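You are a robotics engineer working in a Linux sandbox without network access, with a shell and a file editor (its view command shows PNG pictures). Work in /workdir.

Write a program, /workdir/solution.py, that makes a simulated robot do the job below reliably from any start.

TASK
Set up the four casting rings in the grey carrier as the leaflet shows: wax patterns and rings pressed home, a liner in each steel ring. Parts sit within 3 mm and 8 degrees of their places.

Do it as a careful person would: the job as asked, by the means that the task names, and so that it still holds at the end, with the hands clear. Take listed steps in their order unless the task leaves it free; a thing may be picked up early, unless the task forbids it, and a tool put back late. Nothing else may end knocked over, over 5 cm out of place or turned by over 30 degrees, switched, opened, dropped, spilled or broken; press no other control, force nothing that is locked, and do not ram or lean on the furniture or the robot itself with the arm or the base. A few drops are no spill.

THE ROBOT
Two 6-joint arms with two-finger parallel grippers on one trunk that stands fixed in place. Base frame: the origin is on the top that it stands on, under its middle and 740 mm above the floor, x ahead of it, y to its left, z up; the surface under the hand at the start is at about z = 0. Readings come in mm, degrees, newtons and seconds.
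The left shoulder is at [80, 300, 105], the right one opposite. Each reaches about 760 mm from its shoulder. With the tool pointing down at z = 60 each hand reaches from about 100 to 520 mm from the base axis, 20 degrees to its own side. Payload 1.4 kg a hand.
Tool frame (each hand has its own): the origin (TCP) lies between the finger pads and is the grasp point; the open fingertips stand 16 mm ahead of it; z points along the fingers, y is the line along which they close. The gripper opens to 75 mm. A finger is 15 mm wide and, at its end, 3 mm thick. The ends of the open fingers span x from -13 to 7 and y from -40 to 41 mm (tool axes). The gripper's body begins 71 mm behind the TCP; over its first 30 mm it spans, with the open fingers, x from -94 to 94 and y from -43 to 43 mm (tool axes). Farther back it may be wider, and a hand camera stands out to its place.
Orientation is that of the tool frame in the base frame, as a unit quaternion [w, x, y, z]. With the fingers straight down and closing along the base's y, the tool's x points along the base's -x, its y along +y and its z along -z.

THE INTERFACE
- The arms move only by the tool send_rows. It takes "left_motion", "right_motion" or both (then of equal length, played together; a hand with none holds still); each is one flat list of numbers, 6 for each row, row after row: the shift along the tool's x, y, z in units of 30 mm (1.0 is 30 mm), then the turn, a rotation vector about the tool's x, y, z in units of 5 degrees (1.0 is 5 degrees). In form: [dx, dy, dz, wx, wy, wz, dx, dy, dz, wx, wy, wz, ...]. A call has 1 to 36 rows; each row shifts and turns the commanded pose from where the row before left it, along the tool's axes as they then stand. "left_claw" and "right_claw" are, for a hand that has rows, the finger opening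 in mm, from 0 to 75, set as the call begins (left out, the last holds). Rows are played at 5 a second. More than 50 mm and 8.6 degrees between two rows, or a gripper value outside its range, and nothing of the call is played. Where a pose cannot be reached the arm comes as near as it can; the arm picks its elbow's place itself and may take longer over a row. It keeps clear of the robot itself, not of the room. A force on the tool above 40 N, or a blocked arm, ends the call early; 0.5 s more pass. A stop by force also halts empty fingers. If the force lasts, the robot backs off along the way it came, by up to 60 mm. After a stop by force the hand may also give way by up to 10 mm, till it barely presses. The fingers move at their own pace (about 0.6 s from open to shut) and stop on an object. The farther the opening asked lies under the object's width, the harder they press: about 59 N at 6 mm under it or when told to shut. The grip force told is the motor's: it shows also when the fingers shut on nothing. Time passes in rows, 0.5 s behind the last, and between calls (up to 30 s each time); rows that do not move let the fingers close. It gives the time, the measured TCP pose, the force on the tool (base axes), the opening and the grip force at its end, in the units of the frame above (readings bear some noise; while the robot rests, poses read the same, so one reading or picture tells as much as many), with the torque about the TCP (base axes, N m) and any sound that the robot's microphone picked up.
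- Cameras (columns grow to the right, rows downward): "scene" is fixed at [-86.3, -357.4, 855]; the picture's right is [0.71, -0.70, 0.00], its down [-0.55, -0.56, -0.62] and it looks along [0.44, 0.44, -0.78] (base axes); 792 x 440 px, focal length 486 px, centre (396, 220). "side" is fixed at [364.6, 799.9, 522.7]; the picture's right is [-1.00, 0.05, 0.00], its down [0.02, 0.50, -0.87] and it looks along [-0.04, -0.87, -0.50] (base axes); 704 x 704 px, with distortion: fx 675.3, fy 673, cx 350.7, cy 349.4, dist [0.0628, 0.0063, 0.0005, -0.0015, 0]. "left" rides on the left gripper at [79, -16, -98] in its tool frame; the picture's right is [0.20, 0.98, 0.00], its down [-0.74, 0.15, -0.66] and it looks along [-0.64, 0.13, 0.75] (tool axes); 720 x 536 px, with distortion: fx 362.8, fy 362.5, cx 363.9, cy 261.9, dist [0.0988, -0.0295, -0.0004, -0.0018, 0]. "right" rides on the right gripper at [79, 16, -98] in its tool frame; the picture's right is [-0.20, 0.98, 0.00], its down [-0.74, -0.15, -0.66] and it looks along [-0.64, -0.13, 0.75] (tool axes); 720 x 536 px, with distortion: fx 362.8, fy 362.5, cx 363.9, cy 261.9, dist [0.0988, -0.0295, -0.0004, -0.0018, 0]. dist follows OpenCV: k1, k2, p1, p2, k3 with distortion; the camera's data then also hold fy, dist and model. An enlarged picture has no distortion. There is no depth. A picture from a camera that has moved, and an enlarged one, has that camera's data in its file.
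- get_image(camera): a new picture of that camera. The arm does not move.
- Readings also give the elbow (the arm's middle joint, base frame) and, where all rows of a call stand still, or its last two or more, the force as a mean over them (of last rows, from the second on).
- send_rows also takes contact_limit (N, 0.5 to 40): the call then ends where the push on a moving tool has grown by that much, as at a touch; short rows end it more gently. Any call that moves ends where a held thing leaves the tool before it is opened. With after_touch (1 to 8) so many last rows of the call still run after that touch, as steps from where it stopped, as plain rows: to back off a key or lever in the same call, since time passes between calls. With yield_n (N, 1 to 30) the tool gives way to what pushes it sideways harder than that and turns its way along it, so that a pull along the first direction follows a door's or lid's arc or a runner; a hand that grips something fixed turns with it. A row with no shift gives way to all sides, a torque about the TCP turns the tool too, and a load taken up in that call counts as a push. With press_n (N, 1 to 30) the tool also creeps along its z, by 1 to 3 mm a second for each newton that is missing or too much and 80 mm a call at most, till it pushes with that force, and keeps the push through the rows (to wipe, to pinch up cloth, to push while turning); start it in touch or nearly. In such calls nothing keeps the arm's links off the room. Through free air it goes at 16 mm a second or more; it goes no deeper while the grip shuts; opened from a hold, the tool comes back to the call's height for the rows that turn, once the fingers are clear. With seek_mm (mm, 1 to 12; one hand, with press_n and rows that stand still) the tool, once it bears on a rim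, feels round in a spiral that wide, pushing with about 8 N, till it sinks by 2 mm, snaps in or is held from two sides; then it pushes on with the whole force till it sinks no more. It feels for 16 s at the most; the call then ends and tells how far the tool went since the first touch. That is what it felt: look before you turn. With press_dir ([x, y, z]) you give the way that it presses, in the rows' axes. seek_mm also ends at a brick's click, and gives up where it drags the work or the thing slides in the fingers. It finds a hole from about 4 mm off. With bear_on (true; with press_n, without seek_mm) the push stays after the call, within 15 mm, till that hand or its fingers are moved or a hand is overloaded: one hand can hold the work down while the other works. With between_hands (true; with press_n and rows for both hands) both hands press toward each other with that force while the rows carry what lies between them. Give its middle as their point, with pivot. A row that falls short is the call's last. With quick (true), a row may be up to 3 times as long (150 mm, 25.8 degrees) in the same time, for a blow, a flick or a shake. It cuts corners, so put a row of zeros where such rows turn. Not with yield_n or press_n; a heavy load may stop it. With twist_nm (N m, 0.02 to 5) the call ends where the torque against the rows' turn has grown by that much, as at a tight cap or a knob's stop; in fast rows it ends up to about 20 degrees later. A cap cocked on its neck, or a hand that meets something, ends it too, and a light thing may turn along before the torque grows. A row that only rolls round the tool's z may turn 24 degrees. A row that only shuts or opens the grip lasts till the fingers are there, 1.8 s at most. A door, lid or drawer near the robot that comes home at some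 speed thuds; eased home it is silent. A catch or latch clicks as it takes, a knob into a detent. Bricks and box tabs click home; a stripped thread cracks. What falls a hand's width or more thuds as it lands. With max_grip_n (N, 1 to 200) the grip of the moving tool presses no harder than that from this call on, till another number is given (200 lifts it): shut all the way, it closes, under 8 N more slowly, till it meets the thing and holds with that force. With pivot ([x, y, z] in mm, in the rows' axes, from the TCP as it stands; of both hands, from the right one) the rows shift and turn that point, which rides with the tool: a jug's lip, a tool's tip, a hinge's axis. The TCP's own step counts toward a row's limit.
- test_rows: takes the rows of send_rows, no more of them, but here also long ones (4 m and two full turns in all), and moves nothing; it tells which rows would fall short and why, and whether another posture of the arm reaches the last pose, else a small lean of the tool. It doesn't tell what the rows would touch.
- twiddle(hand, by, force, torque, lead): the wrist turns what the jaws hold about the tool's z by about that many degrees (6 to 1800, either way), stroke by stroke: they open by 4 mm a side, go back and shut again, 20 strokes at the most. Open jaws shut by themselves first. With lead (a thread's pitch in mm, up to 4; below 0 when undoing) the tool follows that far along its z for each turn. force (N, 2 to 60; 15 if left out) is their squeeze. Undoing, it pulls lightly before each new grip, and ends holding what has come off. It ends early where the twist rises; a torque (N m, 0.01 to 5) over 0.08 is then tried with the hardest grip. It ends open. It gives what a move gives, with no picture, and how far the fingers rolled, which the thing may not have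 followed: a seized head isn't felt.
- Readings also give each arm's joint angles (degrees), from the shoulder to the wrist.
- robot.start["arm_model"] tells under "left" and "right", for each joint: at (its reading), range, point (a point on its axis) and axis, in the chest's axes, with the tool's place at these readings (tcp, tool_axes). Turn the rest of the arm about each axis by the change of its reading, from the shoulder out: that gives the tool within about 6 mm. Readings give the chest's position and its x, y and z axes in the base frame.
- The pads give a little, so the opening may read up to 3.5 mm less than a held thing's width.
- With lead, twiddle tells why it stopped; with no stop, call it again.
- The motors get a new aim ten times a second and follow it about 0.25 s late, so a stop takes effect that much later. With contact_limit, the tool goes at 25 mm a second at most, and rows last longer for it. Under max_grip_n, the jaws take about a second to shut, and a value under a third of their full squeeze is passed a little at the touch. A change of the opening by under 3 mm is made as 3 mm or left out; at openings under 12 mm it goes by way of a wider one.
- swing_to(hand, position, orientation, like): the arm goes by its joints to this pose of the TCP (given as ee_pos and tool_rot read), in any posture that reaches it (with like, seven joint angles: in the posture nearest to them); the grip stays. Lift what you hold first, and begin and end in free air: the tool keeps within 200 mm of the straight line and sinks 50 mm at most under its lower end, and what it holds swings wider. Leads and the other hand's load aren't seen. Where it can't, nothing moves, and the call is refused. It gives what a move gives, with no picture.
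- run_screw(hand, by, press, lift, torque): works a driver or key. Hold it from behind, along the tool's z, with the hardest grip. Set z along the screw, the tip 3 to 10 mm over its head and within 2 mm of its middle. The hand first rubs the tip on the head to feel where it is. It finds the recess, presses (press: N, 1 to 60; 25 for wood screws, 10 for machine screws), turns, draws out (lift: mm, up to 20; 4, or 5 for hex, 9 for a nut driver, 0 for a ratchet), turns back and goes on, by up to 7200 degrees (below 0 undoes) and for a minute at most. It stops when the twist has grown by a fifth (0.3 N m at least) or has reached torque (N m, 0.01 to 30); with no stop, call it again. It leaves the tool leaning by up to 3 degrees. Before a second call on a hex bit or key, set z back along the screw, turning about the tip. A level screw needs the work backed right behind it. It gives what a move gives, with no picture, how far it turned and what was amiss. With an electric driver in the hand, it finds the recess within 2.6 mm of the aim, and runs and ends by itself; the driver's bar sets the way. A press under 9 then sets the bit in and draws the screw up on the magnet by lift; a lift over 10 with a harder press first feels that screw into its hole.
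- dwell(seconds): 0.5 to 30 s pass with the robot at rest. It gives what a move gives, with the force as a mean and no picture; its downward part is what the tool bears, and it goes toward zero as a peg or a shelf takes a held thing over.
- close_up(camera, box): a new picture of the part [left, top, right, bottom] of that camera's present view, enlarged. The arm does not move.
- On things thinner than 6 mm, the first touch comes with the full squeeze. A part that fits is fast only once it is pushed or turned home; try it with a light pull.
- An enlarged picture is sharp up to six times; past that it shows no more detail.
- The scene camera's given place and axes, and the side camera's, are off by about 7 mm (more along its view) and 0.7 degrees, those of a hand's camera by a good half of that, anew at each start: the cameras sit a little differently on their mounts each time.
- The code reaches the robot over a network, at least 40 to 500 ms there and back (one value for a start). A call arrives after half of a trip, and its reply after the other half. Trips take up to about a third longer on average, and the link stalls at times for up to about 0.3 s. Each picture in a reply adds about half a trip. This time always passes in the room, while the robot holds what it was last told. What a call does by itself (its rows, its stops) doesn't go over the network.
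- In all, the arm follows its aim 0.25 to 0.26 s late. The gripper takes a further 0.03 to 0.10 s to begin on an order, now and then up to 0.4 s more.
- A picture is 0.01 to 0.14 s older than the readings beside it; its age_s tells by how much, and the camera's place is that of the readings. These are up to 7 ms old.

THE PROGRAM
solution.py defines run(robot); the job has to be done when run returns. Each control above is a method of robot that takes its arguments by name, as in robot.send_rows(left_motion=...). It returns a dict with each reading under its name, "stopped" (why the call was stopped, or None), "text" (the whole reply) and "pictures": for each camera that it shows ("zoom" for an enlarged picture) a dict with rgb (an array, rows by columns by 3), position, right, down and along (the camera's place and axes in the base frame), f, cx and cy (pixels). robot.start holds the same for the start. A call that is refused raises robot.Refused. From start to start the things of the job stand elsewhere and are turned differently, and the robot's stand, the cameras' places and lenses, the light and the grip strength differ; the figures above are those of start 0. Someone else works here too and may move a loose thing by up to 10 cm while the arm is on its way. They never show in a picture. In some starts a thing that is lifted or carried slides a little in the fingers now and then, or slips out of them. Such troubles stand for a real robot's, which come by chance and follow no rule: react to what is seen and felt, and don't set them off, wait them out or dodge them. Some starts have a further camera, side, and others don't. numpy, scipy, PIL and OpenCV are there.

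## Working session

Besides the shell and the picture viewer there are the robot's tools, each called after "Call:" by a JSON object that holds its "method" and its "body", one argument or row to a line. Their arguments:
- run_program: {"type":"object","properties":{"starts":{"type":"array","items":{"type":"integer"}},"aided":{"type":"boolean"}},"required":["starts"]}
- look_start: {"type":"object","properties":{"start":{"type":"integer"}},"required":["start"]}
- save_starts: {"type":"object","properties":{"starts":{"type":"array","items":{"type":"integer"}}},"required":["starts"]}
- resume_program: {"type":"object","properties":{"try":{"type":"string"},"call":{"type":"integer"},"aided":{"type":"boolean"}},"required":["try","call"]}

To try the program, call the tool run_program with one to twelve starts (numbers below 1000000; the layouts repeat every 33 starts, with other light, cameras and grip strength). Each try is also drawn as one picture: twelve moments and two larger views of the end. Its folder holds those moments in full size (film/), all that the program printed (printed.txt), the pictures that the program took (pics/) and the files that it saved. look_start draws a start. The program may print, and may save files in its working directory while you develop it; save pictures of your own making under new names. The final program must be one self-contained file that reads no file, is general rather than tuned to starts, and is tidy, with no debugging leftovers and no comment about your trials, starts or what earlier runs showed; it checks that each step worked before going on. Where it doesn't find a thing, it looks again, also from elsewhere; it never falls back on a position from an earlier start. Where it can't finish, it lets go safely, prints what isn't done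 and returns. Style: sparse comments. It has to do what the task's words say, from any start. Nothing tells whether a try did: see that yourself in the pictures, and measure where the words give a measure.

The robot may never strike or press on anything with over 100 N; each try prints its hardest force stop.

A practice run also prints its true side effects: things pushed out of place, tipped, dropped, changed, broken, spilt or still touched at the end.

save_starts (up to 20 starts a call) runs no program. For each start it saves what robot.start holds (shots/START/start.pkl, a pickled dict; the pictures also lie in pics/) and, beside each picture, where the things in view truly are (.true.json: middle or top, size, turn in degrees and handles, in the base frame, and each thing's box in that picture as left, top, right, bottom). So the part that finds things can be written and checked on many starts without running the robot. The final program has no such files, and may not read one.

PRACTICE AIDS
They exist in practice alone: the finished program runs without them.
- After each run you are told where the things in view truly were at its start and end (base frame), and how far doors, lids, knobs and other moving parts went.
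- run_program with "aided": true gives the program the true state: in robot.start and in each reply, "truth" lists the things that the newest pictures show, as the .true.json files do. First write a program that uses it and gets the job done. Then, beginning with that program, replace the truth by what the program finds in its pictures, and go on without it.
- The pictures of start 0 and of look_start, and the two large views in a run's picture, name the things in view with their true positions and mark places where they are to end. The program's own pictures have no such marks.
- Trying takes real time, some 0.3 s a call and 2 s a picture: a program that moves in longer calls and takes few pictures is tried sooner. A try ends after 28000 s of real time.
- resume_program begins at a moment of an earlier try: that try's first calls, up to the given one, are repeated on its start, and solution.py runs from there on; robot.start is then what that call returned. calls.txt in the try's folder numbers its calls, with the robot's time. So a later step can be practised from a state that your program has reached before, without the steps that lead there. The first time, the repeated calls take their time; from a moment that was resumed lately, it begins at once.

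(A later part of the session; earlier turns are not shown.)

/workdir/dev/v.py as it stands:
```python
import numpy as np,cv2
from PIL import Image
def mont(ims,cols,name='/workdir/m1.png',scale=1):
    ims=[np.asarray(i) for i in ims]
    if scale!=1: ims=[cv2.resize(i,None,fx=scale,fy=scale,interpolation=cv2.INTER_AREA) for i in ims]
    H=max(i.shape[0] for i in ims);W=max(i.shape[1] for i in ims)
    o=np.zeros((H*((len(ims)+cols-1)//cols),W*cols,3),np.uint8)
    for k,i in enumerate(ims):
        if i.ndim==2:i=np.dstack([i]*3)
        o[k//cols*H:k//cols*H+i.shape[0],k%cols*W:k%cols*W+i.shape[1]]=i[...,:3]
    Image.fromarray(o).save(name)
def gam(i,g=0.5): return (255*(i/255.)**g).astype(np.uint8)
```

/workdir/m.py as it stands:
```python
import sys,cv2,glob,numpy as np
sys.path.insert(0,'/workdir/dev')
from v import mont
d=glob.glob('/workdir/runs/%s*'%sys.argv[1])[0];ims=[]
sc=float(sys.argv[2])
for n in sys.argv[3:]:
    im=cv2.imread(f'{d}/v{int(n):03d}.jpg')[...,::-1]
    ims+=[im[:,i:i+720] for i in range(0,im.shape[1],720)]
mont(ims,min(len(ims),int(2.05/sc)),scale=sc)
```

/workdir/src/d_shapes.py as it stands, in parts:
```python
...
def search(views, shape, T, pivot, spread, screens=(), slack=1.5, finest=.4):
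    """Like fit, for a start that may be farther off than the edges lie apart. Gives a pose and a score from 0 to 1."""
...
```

```bash
cd /workdir; grep -E "=====|snap|SETBACK" runs/042_start36/log.txt | cut -c1-120 | sed -n 5,16p; echo; grep -B22 -A14 "SETBACK large steel" runs/042_start36/log.txt | cut -c1-170; echo; grep -B14 -A8 "SETBACK small ring liner" runs/042_start39/log.txt | cut -c1-170
```

```text
[309] ===== red wax pattern t=727 cpu=165 rss=485
[383] !! send_rows None ['heard: snap']
[388] ===== green wax pattern t=855 cpu=186 rss=485
[456] !! send_rows None ['heard: snap']
[461] ===== yellow wax pattern t=967 cpu=204 rss=485
[537] SETBACK yellow wax pattern it did not go home
[539] ===== yellow wax pattern t=1102 cpu=227 rss=485
[561] !! send_rows None ['heard: snap']
[566] ===== blue wax pattern t=1148 cpu=232 rss=485
[635] !! send_rows None ['heard: snap']
[640] ===== small steel ring t=1287 cpu=255 rss=485
[715] !! send_rows None ['heard: snap']

[986] #262 held share 0.75 [ 0.  -0.1 -0.1  0.   0.1 -0.5]
[986] off hover [-1.6  4.5 -1.   0.9 -0.6 -0. ]
[989] #263 anchor share 0.80 [1.4 0.7 0. ]
[990] #264 anchor share 0.80 [-0.2  0.8 -0.4]
[990] #265 held share 0.71 [ 0.2 -0.1 -0.3 -0.3  0.   1. ]
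[990] off hover [-0.4 -0.3 -0.7  0.5 -0.4 -0. ]
[993] lowered [ 0.4 -0.4 -5.7]
[994] #266 anchor share 0.80 [1.8 0.5 0. ]
[995] #267 anchor share 0.82 [-0.1  0.7 -0.4]
[995] #268 held share 0.70 [ 0.1  0.   0.1 -0.2  0.2  1.1]
[995] seen at [ 0.1 -0.5 -5.8] 0.51
[1007] #269 anchor share 0.81 [-1.1  0.7 -0.3]
[1007] #270 review share 0.78 [-0.9  0.5  1.5] 0.99 [78.2 75. ]
[1010] #271 anchor share 0.81 [-1.7 -0.2 -0.4]
[1015] touch [ 1.3 -4.3  1.1]
[1016]    force [-1.3  1.4  5.4] [ 0.6 -2.1  0.6]
[1018]    force [ 0.1 -1.1  3. ] [  3.5  -1.6 -21.1]
[1027] around 0.67 [-1.  -0.3 -0.3] own 0.26 [ 6.6 -0.   2.2]
[1027] #272 anchor share 0.15 [-1.  -0.3 -0.3]
[1030] #273 anchor share 0.87 [ 0.2  1.3 -0.2]
[1030] #274 review share 0.54 [-1.2 -0.4  4.9] 10.86 [41.1 37.5 54.2]
[1030] #275 review share 0.57 [-0.7 -0.3  4.3] 10.19 [39.  57.2 54.4]
[1030] SETBACK large steel ring it does not stand in its place
[1032] ===== large steel ring t=1961 cpu=362 rss=485
[1038] #276 inspect share 0.85 [324.8  76.5  44.8] 10.59 13.63
[1038] plan large steel ring worth 14.5 left tilt 5 roll -2 False Grip(height=36, girth=np.float64(50.0), opening=np.float64(68.0), by=None) 0
[1041] #277 pregrasp share 0.77
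[1048] grasp miss [ 1.3 -0.7  1.6  0.2  0.8  3.4] -1.41
[1050] width 49.2 50.0
[1053] #278 held share 0.84 [-3.4 -0.9  1.4 -0.9  7.9 -0.2]
[1053] fitting 12.12 tilt 7
[1061] witness [-122.6 -140.5  120. ] 0.22
[1062] #279 anchor share 0.86 [ 0.2  0.9 -0.2]
[1063] #280 anchor share 0.85 [-0.6  1.7  0.2]
[1063] #281 held share 0.78 [ 0.2 -0.1 -0.4  0.1  0.   0.1]
[1068] #282 anchor share 0.76 [ 0.1  0.6 -0.1]
[1069] #283 anchor share 0.77 [-1.   1.2  0. ]

[974] lowered [ 2.4 -2.6 -1.2]
[975] #232 anchor share 0.70 [ 1.  -0.3  3.4]
[976] #233 anchor share 0.60 [ 1.9 -1.   3.2]
[976] #234 held share 0.70 [ 0.5 -0.2 -0.8 -0.1 -0.7 -0. ]
[976] seen at [ 1.  -0.8 -2.4] 1.19
[984] #235 anchor share 0.61 [0.9 1.5 1.9]
[984] lined 85 [-0.1 -0.1]
[984] #236 review share 0.53 [-0.3 -3.9 42.1] 19.01 [26.3 53.4]
[987] #237 anchor share 0.72 [ 0.1  1.1 -2.6]
[990] #238 anchor share 0.68 [0.7 1.5 0.8]
[990] lined 141 [-0.1 -0.1]
[990] #239 review share 0.62 [ 0.7 -1.5 49.5] 18.81 [13.  62.4]
[990] lined 141 [-0.1 -0.1]
[990] #240 review share 0.62 [ 0.7 -1.5 49.5] 18.81 [15.6 62.4]
[990] SETBACK small ring liner it does not stand in its place
[992] ===== small ring liner t=1858 cpu=370 rss=492
[998] #241 inspect share 0.84 [262.2  77.5  87.8] 18.6 59.38
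[998] plan small ring liner worth 16.5 left tilt 34 roll -1 False Grip(height=42, girth=np.float64(29.4), opening=np.float64(47.4), by=None) 0
[1001] #242 pregrasp share 0.83
[1006] grasp miss [ 0.4  1.2  1.2 -0.2 -0.1 -1. ] -1.24
[1008] width 27.9 29.4
[1011] #243 held share 0.71 [-2.2  0.5  3.   0.5  0.6  2.2]
[1011] fitting 15.0 tilt 16
```

```bash
cd /workdir; grep -B14 -A8 "SETBACK large steel" runs/042_start95/log.txt | cut -c1-170; echo;  grep -B22 -A12 "SETBACK small ring liner" runs/042_start96/log.txt | cut -c1-170; echo; grep -B8 -A5 "SETBACK green wax" runs/042_start38/log.txt | cut -c1-170; echo; grep -B8 -A5 "fingers met" runs/042_start96/log.txt | cut -c1-170
```

```text
[1013] #236 review share 0.77 [-0.5 -0.   1.4] 1.03 [76.4 77.2]
[1016] #237 anchor share 0.81 [-1.   0.3 -0.5]
[1019] touch [-0.4 -0.7  0.4]
[1020]    force [ 0.7 -1.9  7.8] [-0.1 -0.6  1.9]
[1022]    force [ 1.1 -0.2 15.2] [-0.2 -0.1  1. ]
[1024] !! send_rows None ['heard: snap']
[1024]    force [-0.1 -0.6 22.6] [ 0.8  0.3 -0.5]
[1029] ===== large steel ring t=2007 cpu=404 rss=491
[1037] #238 inspect share 0.66 [ 386.4 -120.8   27.3] 1.04 -0.2
[1037] plan large steel ring worth 18.8 right tilt 1 roll 1 False Grip(height=36, girth=np.float64(50.0), opening=np.float64(68.0), by=None) 0
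[1040] #239 pregrasp share 0.68
[1045] grasp miss [ 0.7  0.8  1.5 -0.1  0.2  1.2] -1.54
[1047] width 49.6 50.0
[1050] #240 held share 0.26 [ 2.1  0.4  1.9 -0.7 -2.1 -0. ]
[1050] SETBACK large steel ring it cannot be made out in the fingers
[1057] set down 17.75
[1062] ===== large steel ring t=2046 cpu=409 rss=491
[1068] #241 inspect share 0.84 [ 380.8 -126.4   27.2] 0.19 0.1
[1068] plan large steel ring worth 19.2 right tilt 0 roll -0 False Grip(height=36, girth=np.float64(50.0), opening=np.float64(68.0), by=None) 0
[1071] #242 pregrasp share 0.73
[1075] grasp miss [ 0.7 -0.4  0.8 -0.3 -0.1 -1.5] -0.83
[1077] width 49.1 50.0
[1080] #243 held share 0.78 [-0.5  0.1 -0.5 -0.2 -0.2  0. ]

[1404] seen at [-4.4 -2.8 -1.4] 13.34
[1407] #308 anchor share 0.72 [-3.3 -1.2  0.4]
[1408] #309 anchor share 0.59 [-6.7 -1.7  1.6]
[1408] #310 held share 0.73 [-2.6 -0.6  2.6  0.   2.  -0.1]
[1408] seen at [-1.  -1.4 -3. ] after easing 15.22
[1411] #311 anchor share 0.74 [-1.1 -0.5  0.2]
[1412] #312 anchor share 0.64 [-4.2  0.4  0.7]
[1412] #313 held share 0.70 [ 1.  -0.4 -2.1  0.1 -0.3 -0.1]
[1412] off hover [-4.8  3.8  3.5 10.6 10.5 -0. ]
[1418] #314 anchor share 0.72 [-1.1 -0.6  0.1]
[1419] #315 anchor share 0.65 [-4.2  0.4  0.7]
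[1419] #316 held share 0.70 [-0.2  1.1  1.1  0.   0.3 -0.1]
[1419] off hover [ 1.3  0.2 -1.8  0.2  1.1 -0. ]
[1428] #317 anchor share 0.72 [-1.4 -0.3  0.6]
[1429] #318 anchor share 0.63 [-4.1  0.2  1. ]
[1429] #319 held share 0.73 [-0.  -0.   0.1 -0.1 -0.  -0. ]
[1429] off hover [-0.5 -0.1 -1.1 -1.4  2.3 -0. ]
[1432] lowered [ 5.6  5.4 -4.6]
[1434] around 0.63 [-2.7  0.2 -0.4] own 0.46 [2.4 1.2 9.5]
[1434] #320 anchor share 0.21 [-2.7  0.2 -0.4]
[1436] around 0.72 [-4.3 -0.3  0.9] own 0.23 [-6.9 -0.3  5.7]
[1436] #321 anchor share 0.09 [-4.3 -0.3  0.9]
[1436] SETBACK small ring liner its place is not where it was
[1449] set down -0.68
[1456] ===== small steel ring t=2662 cpu=527 rss=544
[1513] carrier [246.6 259.6] 0.81
[1513] carrier [247.1 259.7] 0.69
[1513] found []
[1513] ===== small ring liner t=2719 cpu=538 rss=544
[1519] #322 inspect share 0.51 [245.9   7.7  25.9] 12.11 -1.64
[1519] #323 around share 0.87 0.04 [243.9   4.9  25.6] 0.11 0.56
[1519] #324 around share 0.12 0.04 [219.6 -66.6  25.8] 2.79 0.08
[1519] #325 around share 0.87 0.1 [243.9   4.9  25.6] 0.11 0.56
[1519] #326 around share 0.31 0.1 [235.9  14.6  30. ] 45.11 1.99
[1519] #327 around share 0.36 0.1 [243.5   4.5  43.6] 9.45 16.5

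[505] #107 anchor share 0.88 [-2.2  0.1  0. ]
[505] #108 held share 0.63 [-0.1 -0.   0.2 -0.1 -0.1  0.1]
[505] off hover [-0.  -0.4  0.4 -0.2 -0.9  0. ]
[507] lowered [ 0.1  0.2 -8.2]
[508] #109 anchor share 0.86 [-0.7 -0.3 -1.6]
[509] #110 anchor share 0.88 [-2.2  0.2 -0.2]
[509] #111 held share 0.60 [-0.1  0.   0.1  0.6 -0.4  0.4]
[509] seen at [-0.4  0.6 -8.4] 2.12
[512] SETBACK green wax pattern no free way
[518] ===== green wax pattern t=1139 cpu=249 rss=527
[521] #112 anchor share 0.90 [-0.3  1.8 -1. ]
[524] #113 anchor share 0.87 [ 0.9  1.3 -0.1]
[524] #114 review share 0.54 [-0.5  0.2  1.2] 0.63 [53.2 54.3 24.6]
[527] #115 anchor share 0.82 [ 0.7  1.7 -0.3]

[354] #71 pregrasp share 0.55
[360] grasp miss [-0.1 -0.3 -0.6  0.2 -0.2  0.9] 0.58
[362] width 8.9 10.0
[369] set down 0.21
[378] #72 inspect share 0.75 [424.6  79.8   6.8] 86.58 3.0
[378] plan red wax pattern worth 20.0 right tilt 30 roll 0 False Grip(height=32, girth=10.0, opening=28.0, by=None) 0
[385] #73 pregrasp share 0.65
[396] grasp miss [ 24.2  -0.8 -25.2   2.    5.5   5.7] 34.38
[396] SETBACK red wax pattern the fingers met something
[401] ===== red wax pattern t=810 cpu=175 rss=511
[407] #74 inspect share 0.77 [424.5  79.8   5. ] 86.28 1.15
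[407] plan red wax pattern worth 15.0 right tilt 30 roll 0 False Grip(height=32, girth=10.0, opening=28.0, by=None) 0
[414] #75 pregrasp share 0.65
[419] grasp miss [ 0.8 -0.8 -0.9  0.4 -0.1  0.5] 1.16
```

View /workdir/runs/042_start36/film.png

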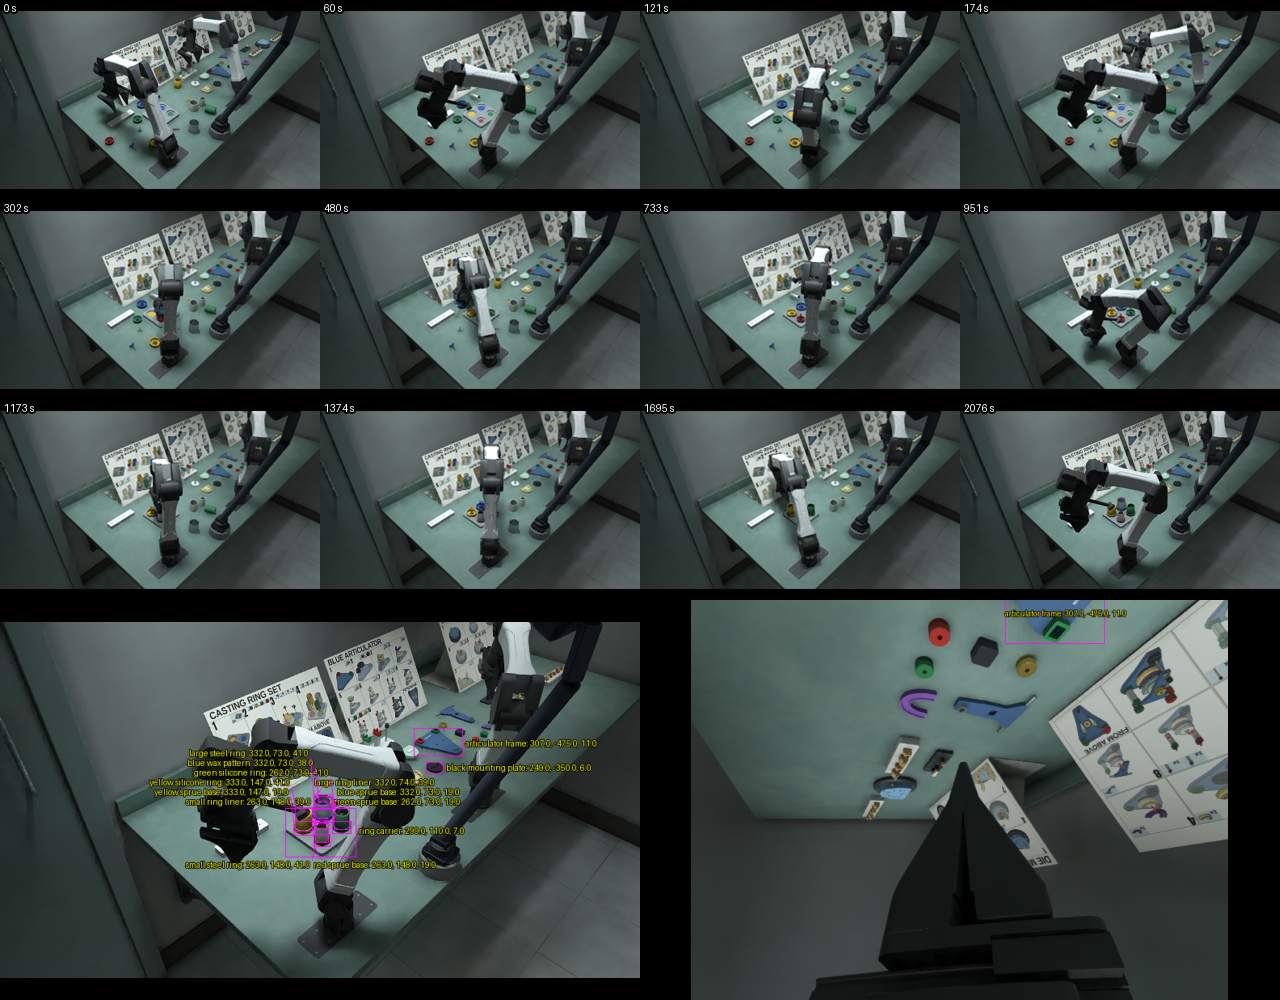

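```bash
cd /workdir; python3 m.py 042_start96 0.6 72 73 74 75; head -2 runs/042_start96/log.txt | cut -c1-1100; cat > t39.py <<'E'
import glob,re,numpy as np
rows=[]
for d in sorted(glob.glob('runs/039_*')+glob.glob('runs/04*')):
    cur=None
    for l in open(d+'/log.txt'):
        m=re.search(r'===== (.*) t=',l)
        if m:cur=m[1]
        if '] touch' in l:
            v=np.array(re.search(r'touch \[(.*)\]',l)[1].split(),float);rows.append([d[5:],cur,v,False,[]])
        elif '   force' in l and rows: rows[-1][4].append(np.array(re.findall(r'\[([^\]]*)\]',l)[-1].split(),float))
        elif 'heard: snap' in l and rows and rows[-1][1]==cur: rows[-1][3]=True
for kind in ('pattern','steel ring','silicone'):
    R=[r for r in rows if kind in r[1]]
    m=np.array([np.hypot(*r[2][:2]) for r in R]);ok=np.array([r[3] for r in R])
    print(kind,len(R),[(b,int(((m>a)&(m<=b)).sum()),int(((m>a)&(m<=b)&~ok).sum())) for a,b in ((-1,1),(1,1.5),(1.5,2),(2,3),(3,99))])
    for r in R:
        if not r[3]: print('   ',r[0],r[1],r[2],*r[4])
E
python3 t39.py
```

```text
[149] found [('red sprue base', array([274. , 476.7,  11.5]), 0), ('green sprue base', array([300. , 385.6,  11.2]), 0), ('yellow sprue base', array([ -2.2, 488.3,   9.6]), 0), ('blue sprue base', array([192.4, 423.7,  11.1]), 0), ('red wax pattern', array([375. , 314. ,   2.6]), 3), ('green wax pattern', array([309. , 359. ,  13.6]), 3), ('yellow wax pattern', array([414. , 452. ,   5.7]), 3), ('blue wax pattern', array([261. , 578. ,   7.3]), 3), ('small steel ring', array([377. , 213.8,  16.9]), 1), ('green silicone ring', array([298. ,  33.1,  20.6]), 0), ('yellow silicone ring', array([224.9, 107.7,  27.6]), 0), ('large steel ring', array([156.5, -12.8,  27. ]), 1), ('small ring liner', array([371.4, 415.2,  17.4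]), 1), ('large ring liner', array([378.9,  -4.3,  25.4]), 1)]
[149] map [246.2 259.3]
pattern 99 [(1, 70, 6), (1.5, 19, 0), (2, 2, 0), (3, 6, 0), (99, 2, 0)]
    041_start61 red wax pattern [-0.8  0.5 -0.9]
    041_start63 yellow wax pattern [0.  0.1 0.4] [ 4.8 -1.1  1.3] [10.9 -0.4 -1.6]
    041_start63 yellow wax pattern [-0.1  0.3  0.9] [ 2.  -0.9 -0.1] [ 2.4 -1.3  0.7] [ 2.4 -0.8  0.1] [ 0.9 -1.3 -1.8]
    042_start36 yellow wax pattern [-0.1 -0.2  0.5] [ 2.  -0.8 -0.2] [ 4.4 -0.9 -7.7]
    042_start39 red wax pattern [0.1 0.3 0.1]
    042_start96 red wax pattern [0.1 0.1 0.3] [3.6 0.2 1. ] [ 3.5 -0.   0.5] [ 3.6 -0.3  0.3] [ 2.1  1.1 -1.3]
steel ring 48 [(1, 35, 0), (1.5, 8, 0), (2, 1, 0), (3, 2, 0), (99, 2, 1)]
    042_start36 large steel ring [ 1.3 -4.3  1.1] [ 0.6 -2.1  0.6] [  3.5  -1.6 -21.1]
silicone 47 [(1, 33, 1), (1.5, 6, 0), (2, 3, 0), (3, 4, 0), (99, 1, 0)]
    039_start48 yellow silicone ring [-0.3  0.1  0.7] [5.3 1.9 0.8] [  7.8   0.1 -18.8]
```

View /workdir/m1.png

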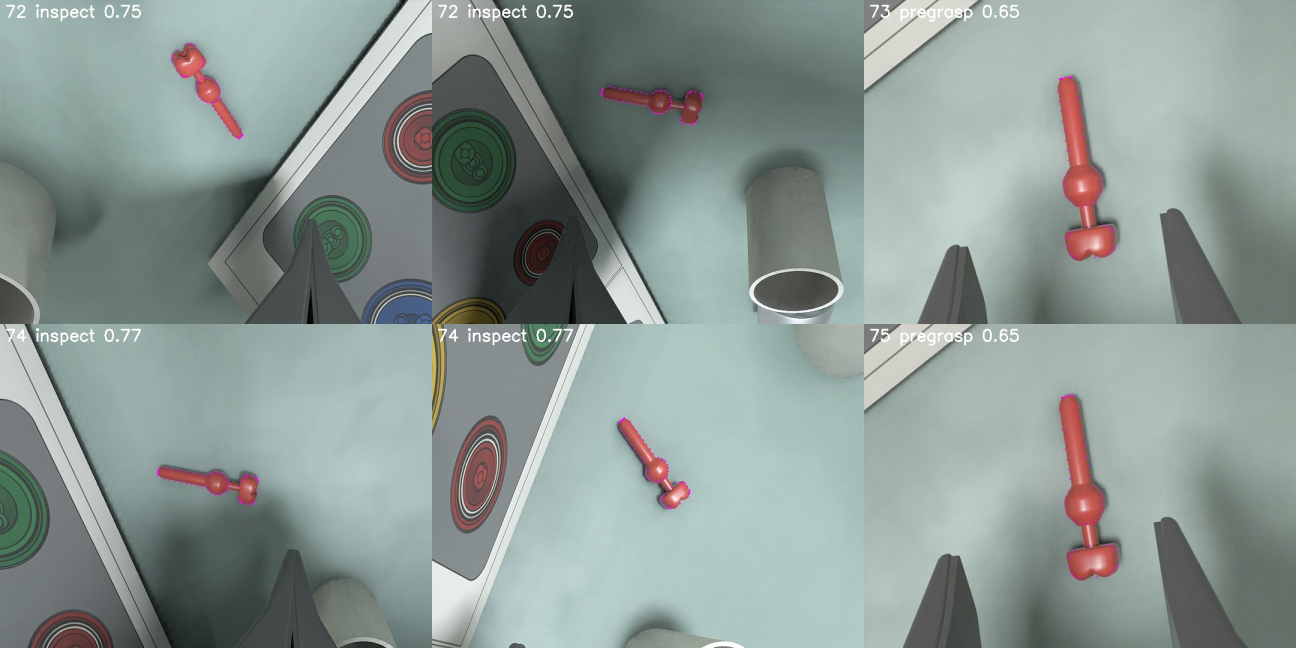

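```bash
cd /workdir; cat replay.py t32.py; grep -A12 "===== small ring liner" runs/042_start96/log.txt | cut -c1-150 | head -30; grep "found" runs/042_start96/log.txt | cut -c1-300 | tail -n +2; cat src/d_shapes.py | sed -n 60,218p
```

```text
exec(open('/workdir/src/fake.py').read())
import json,re,time
from tr import truth
cv2.setNumThreads(1)
def first_survey(run):
    w=world(run);d=rundir(run)
    first=min(int(f.split('ck')[-1][:-4]) for f in glob.glob(d+'/ck*.pkl'))
    n=sum(1 for l in open(d+'/calls.txt') if 'close_up' in l and int(l.split()[0])<=first)
    files=sorted(glob.glob(d+'/pics/*_zoom.json'),key=lambda f:int(f.split('/')[-1].split('_')[0]))[:n]
    w.views=[];key0=None
    park=lambda a:np.array([55*a.side,-25,5,-12,0,0])*DEG
    def cam(f):
        j=json.load(open(f))
        C=np.eye(4);C[:3,:3]=np.array([j['right'],j['down'],j['along']]).T;C[:3,3]=j['position']
        C[:3,:3]=Rotation.from_matrix(C[:3,:3]).as_matrix();return j,C
    ok=np.array([[a.slack(solve(inv(a.shoulder)@cam(f)[1]@inv(a.mount)))>-2*DEG for a in w.arms] for f in files])
    calls=np.array([int(l.split()[0]) for l in open(d+'/calls.txt') if 'close_up' in l][:n]);gap=np.r_[0,np.diff(calls)>=5,0]
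    def mk(i,j,k): return np.array([0]*i+[1]*(j-i)+[0]*(k-j)+[1]*(n-k))
    i,j,k=max(((i,j,k) for i in (10,9,8) for j in (i+7,i+6,i+5) for k in range(j,n+1)),key=lambda t:ok[np.arange(n),mk(*t)].sum()+.3*gap[list(t)].sum())
    side=mk(i,j,k)
    for f,k in zip(files,side):
        j,C=cam(f);arm=w.arms[k]
        q=solve(inv(arm.shoulder)@C@inv(arm.mount))
        if not arm.slack(q)>-2*DEG: print('odd',f,k);continue
        arm.q=arm.aim=q;arm.partner.q=arm.partner.aim=park(arm.partner);arm.width=arm.partner.width=0
        v=View.__new__(View);v.arm,v.q,v.strain,v.width=arm,q,0*q,0
        other=arm.partner
        v.others=np.vstack([w.robot_balls(arm),place_balls(other.tool,finger_balls(FINGER_FILLING,0)),arm.balls(q,0)[-LIMB_BALLS:]])
        v.update();v.rgb=cv2.imread(f[:-4]+'png')[...,::-1].copy();v.f,v.centre,v.cache=j['f'],np.array([j['cx'],j['cy']]),{}
        w.views.append(v)
    for a in w.arms:a.q=a.aim=park(a)
    s=int(d.split('start')[-1]);T=truth(s%33)
    w.parts=parts_list()
    off=w.carrier.pose[:3,3]-T['ring carrier']['centre'];off[2]=0
    return w,T,off
exec(open('/workdir/replay.py').read())
def note(*a):pass
for run in sys.argv[1:]:
    w,T,off=first_survey(run);n=len(w.views);w.take_stock(w.parts);out=[]
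    for p in w.parts:
        e=[int(length(apply(P,p.middle)-off-T[p.name]['centre'])) for P in ([p.pose] if p.pose is not None else [])+p.guesses] if p.name in T else 'notruth'
        if e=='notruth' or not e or e[0]>12: out.append((p.name,e))
    print(run,n,out,flush=True)
[1297] ===== small ring liner t=2354 cpu=462 rss=516
[1303] #281 inspect share 0.22 [371.  420.2  17.7] 89.63 2.84
[1303] #282 around share 0.39 0.04 [377.4 391.1  11.9] 89.93 -2.8
[1303] #283 around share 0.27 0.04 [380.8 449.   15. ] 90.0 0.26
[1303] #284 around share 0.31 0.1 [410.5 468.8  56.8] 16.74 28.67
[1303] #285 around share 0.31 0.1 [433.  467.7  51.9] 16.7 23.75
[1303] #286 around share 0.12 0.1 [388.1 352.8  13.7] 56.21 -12.42
[1309] #287 inspect share 0.31 [ 49.1 378.4  15. ] 83.15 -2.58
[1309] #288 around share 0.33 0.04 [ 41.2 347.7  20. ] 6.7 -6.57
[1309] #289 around share 0.35 0.04 [ 50.4 385.9   2.5] 83.3 -14.98
[1309] #290 around share 0.17 0.1 [ 55.6 354.7  59.2] 83.22 41.64
[1309] #291 around share 0.19 0.1 [ 52.5 379.2   6.3] 49.41 -21.16
[1309] #292 around share 0.16 0.1 [ 56.  358.9  58.3] 83.2 40.7
--
[1513] ===== small ring liner t=2719 cpu=538 rss=544
[1519] #322 inspect share 0.51 [245.9   7.7  25.9] 12.11 -1.64
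[1519] #323 around share 0.87 0.04 [243.9   4.9  25.6] 0.11 0.56
[1519] #324 around share 0.12 0.04 [219.6 -66.6  25.8] 2.79 0.08
[1519] #325 around share 0.87 0.1 [243.9   4.9  25.6] 0.11 0.56
[1519] #326 around share 0.31 0.1 [235.9  14.6  30. ] 45.11 1.99
[1519] #327 around share 0.36 0.1 [243.5   4.5  43.6] 9.45 16.5
[1519] plan small ring liner worth 0.3 left tilt 30 roll -0 False Grip(height=42, girth=np.float64(29.4), opening=np.float64(47.4), by=None) 0
[1522] #328 pregrasp share 0.82
[1525] grasp miss [ 0.9  1.1  1.5 -0.4  0.2  0. ] -1.78
[1527] width 27.6 29.4
[1530] #329 held share 0.66 [-0.3  0.1  0.3 -0.5  0.  -0.3]
[1530] fitting 0.29 tilt 30
[598] found [('green wax pattern', array([510. , 476. ,   2.6]), 2)]
[1366] found [('small ring liner', array([386.3, 181.8,  24.3]), 3)]
[1513] found []
    seen = view.shows(world) & (world[:, 2] > -4)
    for thing in screens:
        seen[seen] = ~thing.hides(view.eye, world[seen])
    return points[seen], tangents[seen]


def fit(views, shape, start, pivot, spread, windows, spacing=2., screens=(), x=np.zeros(6)):
    """Pulls a shape's outline onto the nearest edges. Gives its pose and the share of the outline that matches."""
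    spread = np.asarray(spread, float)
    for window in windows:
        T, matches, total = nudged(start, x, pivot), [], 0
        for view in views:
            points, tangents = visible_outline(view, shape, T, spacing, screens)
            if len(points) < 8:
                continue
            reach = max(window * view.f / length(T[:3, 3] - view.eye), 1.8)
            pixels, normals = view.normals(apply(T, points), tangents @ T[:3, :3].T)
            offset, found = view.nearest_edges(pixels, normals, reach)
            matches.append((view, points[found], pixels[found] + offset[found, None] * normals[found],
                            normals[found] * 3.5 / reach))
            total += len(points)
        if sum(len(m[1]) for m in matches) < 8:
            return start, 0.
        tint = np.concatenate([view.tint(shape.colour, edges) for view, _, edges, _ in matches])

        def misses(x):
            T = nudged(start, x, pivot)
            return np.concatenate([((view.project(apply(T, points)) - edges) * normals).sum(-1)
                                   for view, points, edges, normals in matches])

        for _ in range(4):
            miss = misses(x)
            J = np.array([misses(x + step) - miss for step in np.diag(spread) * 1e-3]).T * 1e3
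            weighted = J.T * .25 * tint ** 2 / (1 + miss ** 2)
            x = x - spread * np.linalg.solve(weighted @ J + np.eye(6), weighted @ miss + x / spread)
    return nudged(start, x, pivot), (tint[abs(misses(x)) < 1.5].sum() + 4) / (total + 12)


def support(views, shape, T, slack, screens=()):
    """How strongly the pictures show a shape's outline, from 0 to 1."""
    found = [view.agreement(apply(T, points), tangents @ T[:3, :3].T, slack, shape.colour)
             for view in views for points, tangents in [visible_outline(view, shape, T, 2., screens)] if len(points)]
    return np.concatenate([np.zeros(25), *found]).mean()


def search(views, shape, T, pivot, spread, screens=(), slack=1.5, finest=.4):
    """Like fit, for a start that may be farther off than the edges lie apart. Gives a pose and a score from 0 to 1."""
    outlines = [(view, *visible_outline(view, shape, T, 2., screens)) for view in views]
    trials, spread = rng.normal(size=(1500, 6)), np.asarray(spread, float)
    for scale in (1, .6, .35):
        poses = nudged(T, trials * spread, pivot)
        scores = [view.agreement(apply(poses, points), tangents @ np.swapaxes(poses[:, :3, :3], 1, 2), slack * scale,
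                                 shape.colour) for view, points, tangents in outlines if len(points)]
        scores = np.hstack([np.zeros((len(trials), 5))] + scores).mean(-1)
        best = trials[np.argsort(.004 * (trials ** 2).sum(-1) - scores)[:15]]
        trials = np.repeat(best, 60, 0) + rng.normal(size=(900, 6)) * .3 * scale
    rival = best[length(best - best[0]).argmax()]
    fits = [fit(views, shape, T, pivot, spread, np.geomspace(window, finest, 4), 1., screens, x * spread)
            for x, window in ((np.zeros(6), 2.5), (best[0], 1.2), (rival, 1.2))]
    fits = [(pose, (share + support(views, shape, pose, .25, screens)) / 2) for pose, share in fits]
    return max(fits, key=lambda pair: pair[1] - .004 * ((untwist(inv(pivot) @ pair[0] @ inv(T) @ pivot) / spread) ** 2).sum())


def hunt(views, shape, T, pivot, spread, screens):
    """Like search, for a start that may be far off."""
    for scale, slack in ((1, 3.5), (.3, 1.5)):
        found, score = search(views, shape, T, pivot, np.multiply(spread, scale), screens, slack)
        T, pivot = found, found @ inv(T) @ pivot
    return T, score


COLOURS = ('red', 'green', 'yellow', 'blue')
POCKETS = dict(zip(COLOURS, [(-37, -35), (37, -35), (-37, 35), (37, 35)]))
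DISC_RADII = dict(zip(COLOURS, (12.92, 15.92, 18.43, 20.9)))
BASE_RADII = dict(zip(COLOURS, (21.5, 24.5, 27, 29.5)))
POCKET_FLOOR = 8.4
DISCS = Shape(circles=[(*POCKETS[c], POCKET_FLOOR, DISC_RADII[c]) for c in COLOURS])


def find_discs(view):
    """The carrier's pose by its four coloured discs, as this view alone gives it, or None."""
    blobs, clear = {}, cv2.resize(view.robot_depth(), view.rgb.shape[1::-1], interpolation=cv2.INTER_NEAREST) > 1e5
    for c in COLOURS:
        _, _, stats, centres = cv2.connectedComponentsWithStats(view.colour(c) * clear)
        places = view.on_plane(centres[1:], POCKET_FLOOR)
        depth = (places - view.eye) @ view.pose[:3, 2]
        area = stats[1:, 4] * (depth / view.f) ** 2 * depth / (view.eye[2] - POCKET_FLOOR)
        sized = abs(np.log(np.maximum(area, 1) / (np.pi * DISC_RADII[c] ** 2))) < .75
        blobs[c] = list(centres[1:][sized])
    model = np.array([(*POCKETS[c], POCKET_FLOOR) for c in COLOURS])
    for pixels in itertools.islice(itertools.product(*blobs.values()), 2000):
        places = view.on_plane(np.array(pixels), POCKET_FLOOR)
        a, b = (model[:, :2] @ [1, 1j]), (places - places.mean(0))[:, :2] @ [1, 1j]
        ratio = b @ a.conj() / (a @ a.conj())
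        if abs(b - ratio * a).max() > 9 or abs(abs(ratio) - 1) > .25:
            continue
        start = shift(*places.mean(0)[:2]) @ turn(Z, np.angle(ratio))
        spread = np.array([30, 30, 30, .1, .1, .1])
        x = least_squares(lambda x: np.r_[(view.project(apply(start @ twist(x * spread), model)) - pixels).ravel(), x],
                          np.zeros(6)).x
        T, share = fit([view], DISCS, start @ twist(x * spread), start, spread, (3, 2, 1.2, .6))
        if share > .8 and lean(T) < 15 * DEG:
            return T
    return None


def fingertip(arm):
    """The point of the shut fingers that stands out farthest in the arm's pictures."""
    return np.array([6.3, -.5 * arm.side, 14.7])


def find_fingertip(views):
    """The ray from the camera to the tip of the shut fingers, which stays put in all whole pictures."""
    view = views[0]
    guess = apply(inv(view.arm.mount), fingertip(view.arm))
    left, top = (guess[:2] / guess[2] * view.f + view.centre - 35).astype(int)
    patch = np.percentile([v.rgb[top:top + 70, left:left + 70, 1] for v in views], 65, 0)
    patch = cv2.resize(patch, None, fx=4, fy=4)
    blobs = ndimage.label(patch < np.percentile(patch, [4, 60]).mean())[0]
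    rows, columns = np.nonzero(blobs == np.bincount(blobs[-1], minlength=2)[1:].argmax() + 1)
    if not len(rows) or rows.min() == 0:
        return None
    pixel = np.array([columns[rows < rows.min() + 16].mean(), rows.min()]) / 4 - .375 + [left, top]
    return (pixel - view.centre) / view.f


def calibrate(arms, sightings):
    """Finds both arms' errors and the carrier's place from (view, carrier as the camera saw it) pairs."""
    guess = sightings[0][0].pose @ sightings[0][1]
    guess = shift(*guess[:2, 3]) @ turn(Z, np.arctan2(guess[1, 0], guess[0, 0]))
    groups = [[s for s in sightings if s[0].arm is arm] for arm in arms]
    size = len(ERROR_MEAN)

    def unpack(x):
        return ERROR_MEAN + x[3:].reshape(2, size) * ERROR_SPREAD, guess @ shift(*x[:2] * 10) @ turn(Z, x[2] * DEG)

    def misses(x):
        errors, carrier = unpack(x)
        out = []
        for arm, e, group in zip(arms, errors, groups):
            if group:
                q, strain, seen = (np.array(a) for a in zip(*[(v.q, v.strain, T) for v, T in group]))
                miss = untwist(inv(carrier) @ arm.tool_at(q, strain, e) @ arm.lens_pose(e) @ seen)
                far = np.maximum(length(seen[:, :3, 3]) / 250, 1)[:, None]
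                out.append(miss / (np.array([.4, .4, .4, .15 * DEG, .15 * DEG, .12 * DEG]) * far ** 1.5))
        return np.vstack(out)

    def fingertip_misses(x):
        return np.ravel([(p[:2] - p[2] * arm.fingertip) / .3 for arm, e in zip(arms, unpack(x)[0])
                         if arm.fingertip is not None for p in [apply(inv(arm.lens_pose(e)), fingertip(arm))]])

    x, weights = np.zeros(3 + 2 * size), 1.
    for softness in (30, 10, 4, 3, 3):
        x = least_squares(lambda x: np.r_[(misses(x) * weights).ravel(), fingertip_misses(x), x[3:]], x, max_nfev=4).x
        weights = 1 / np.sqrt(1 + (length(misses(x))[:, None] / softness) ** 2 / 2)
    errors, carrier = unpack(x)
    for arm, e in zip(arms, errors):
        arm.errors = e
    return carrier, length(misses(x))
```

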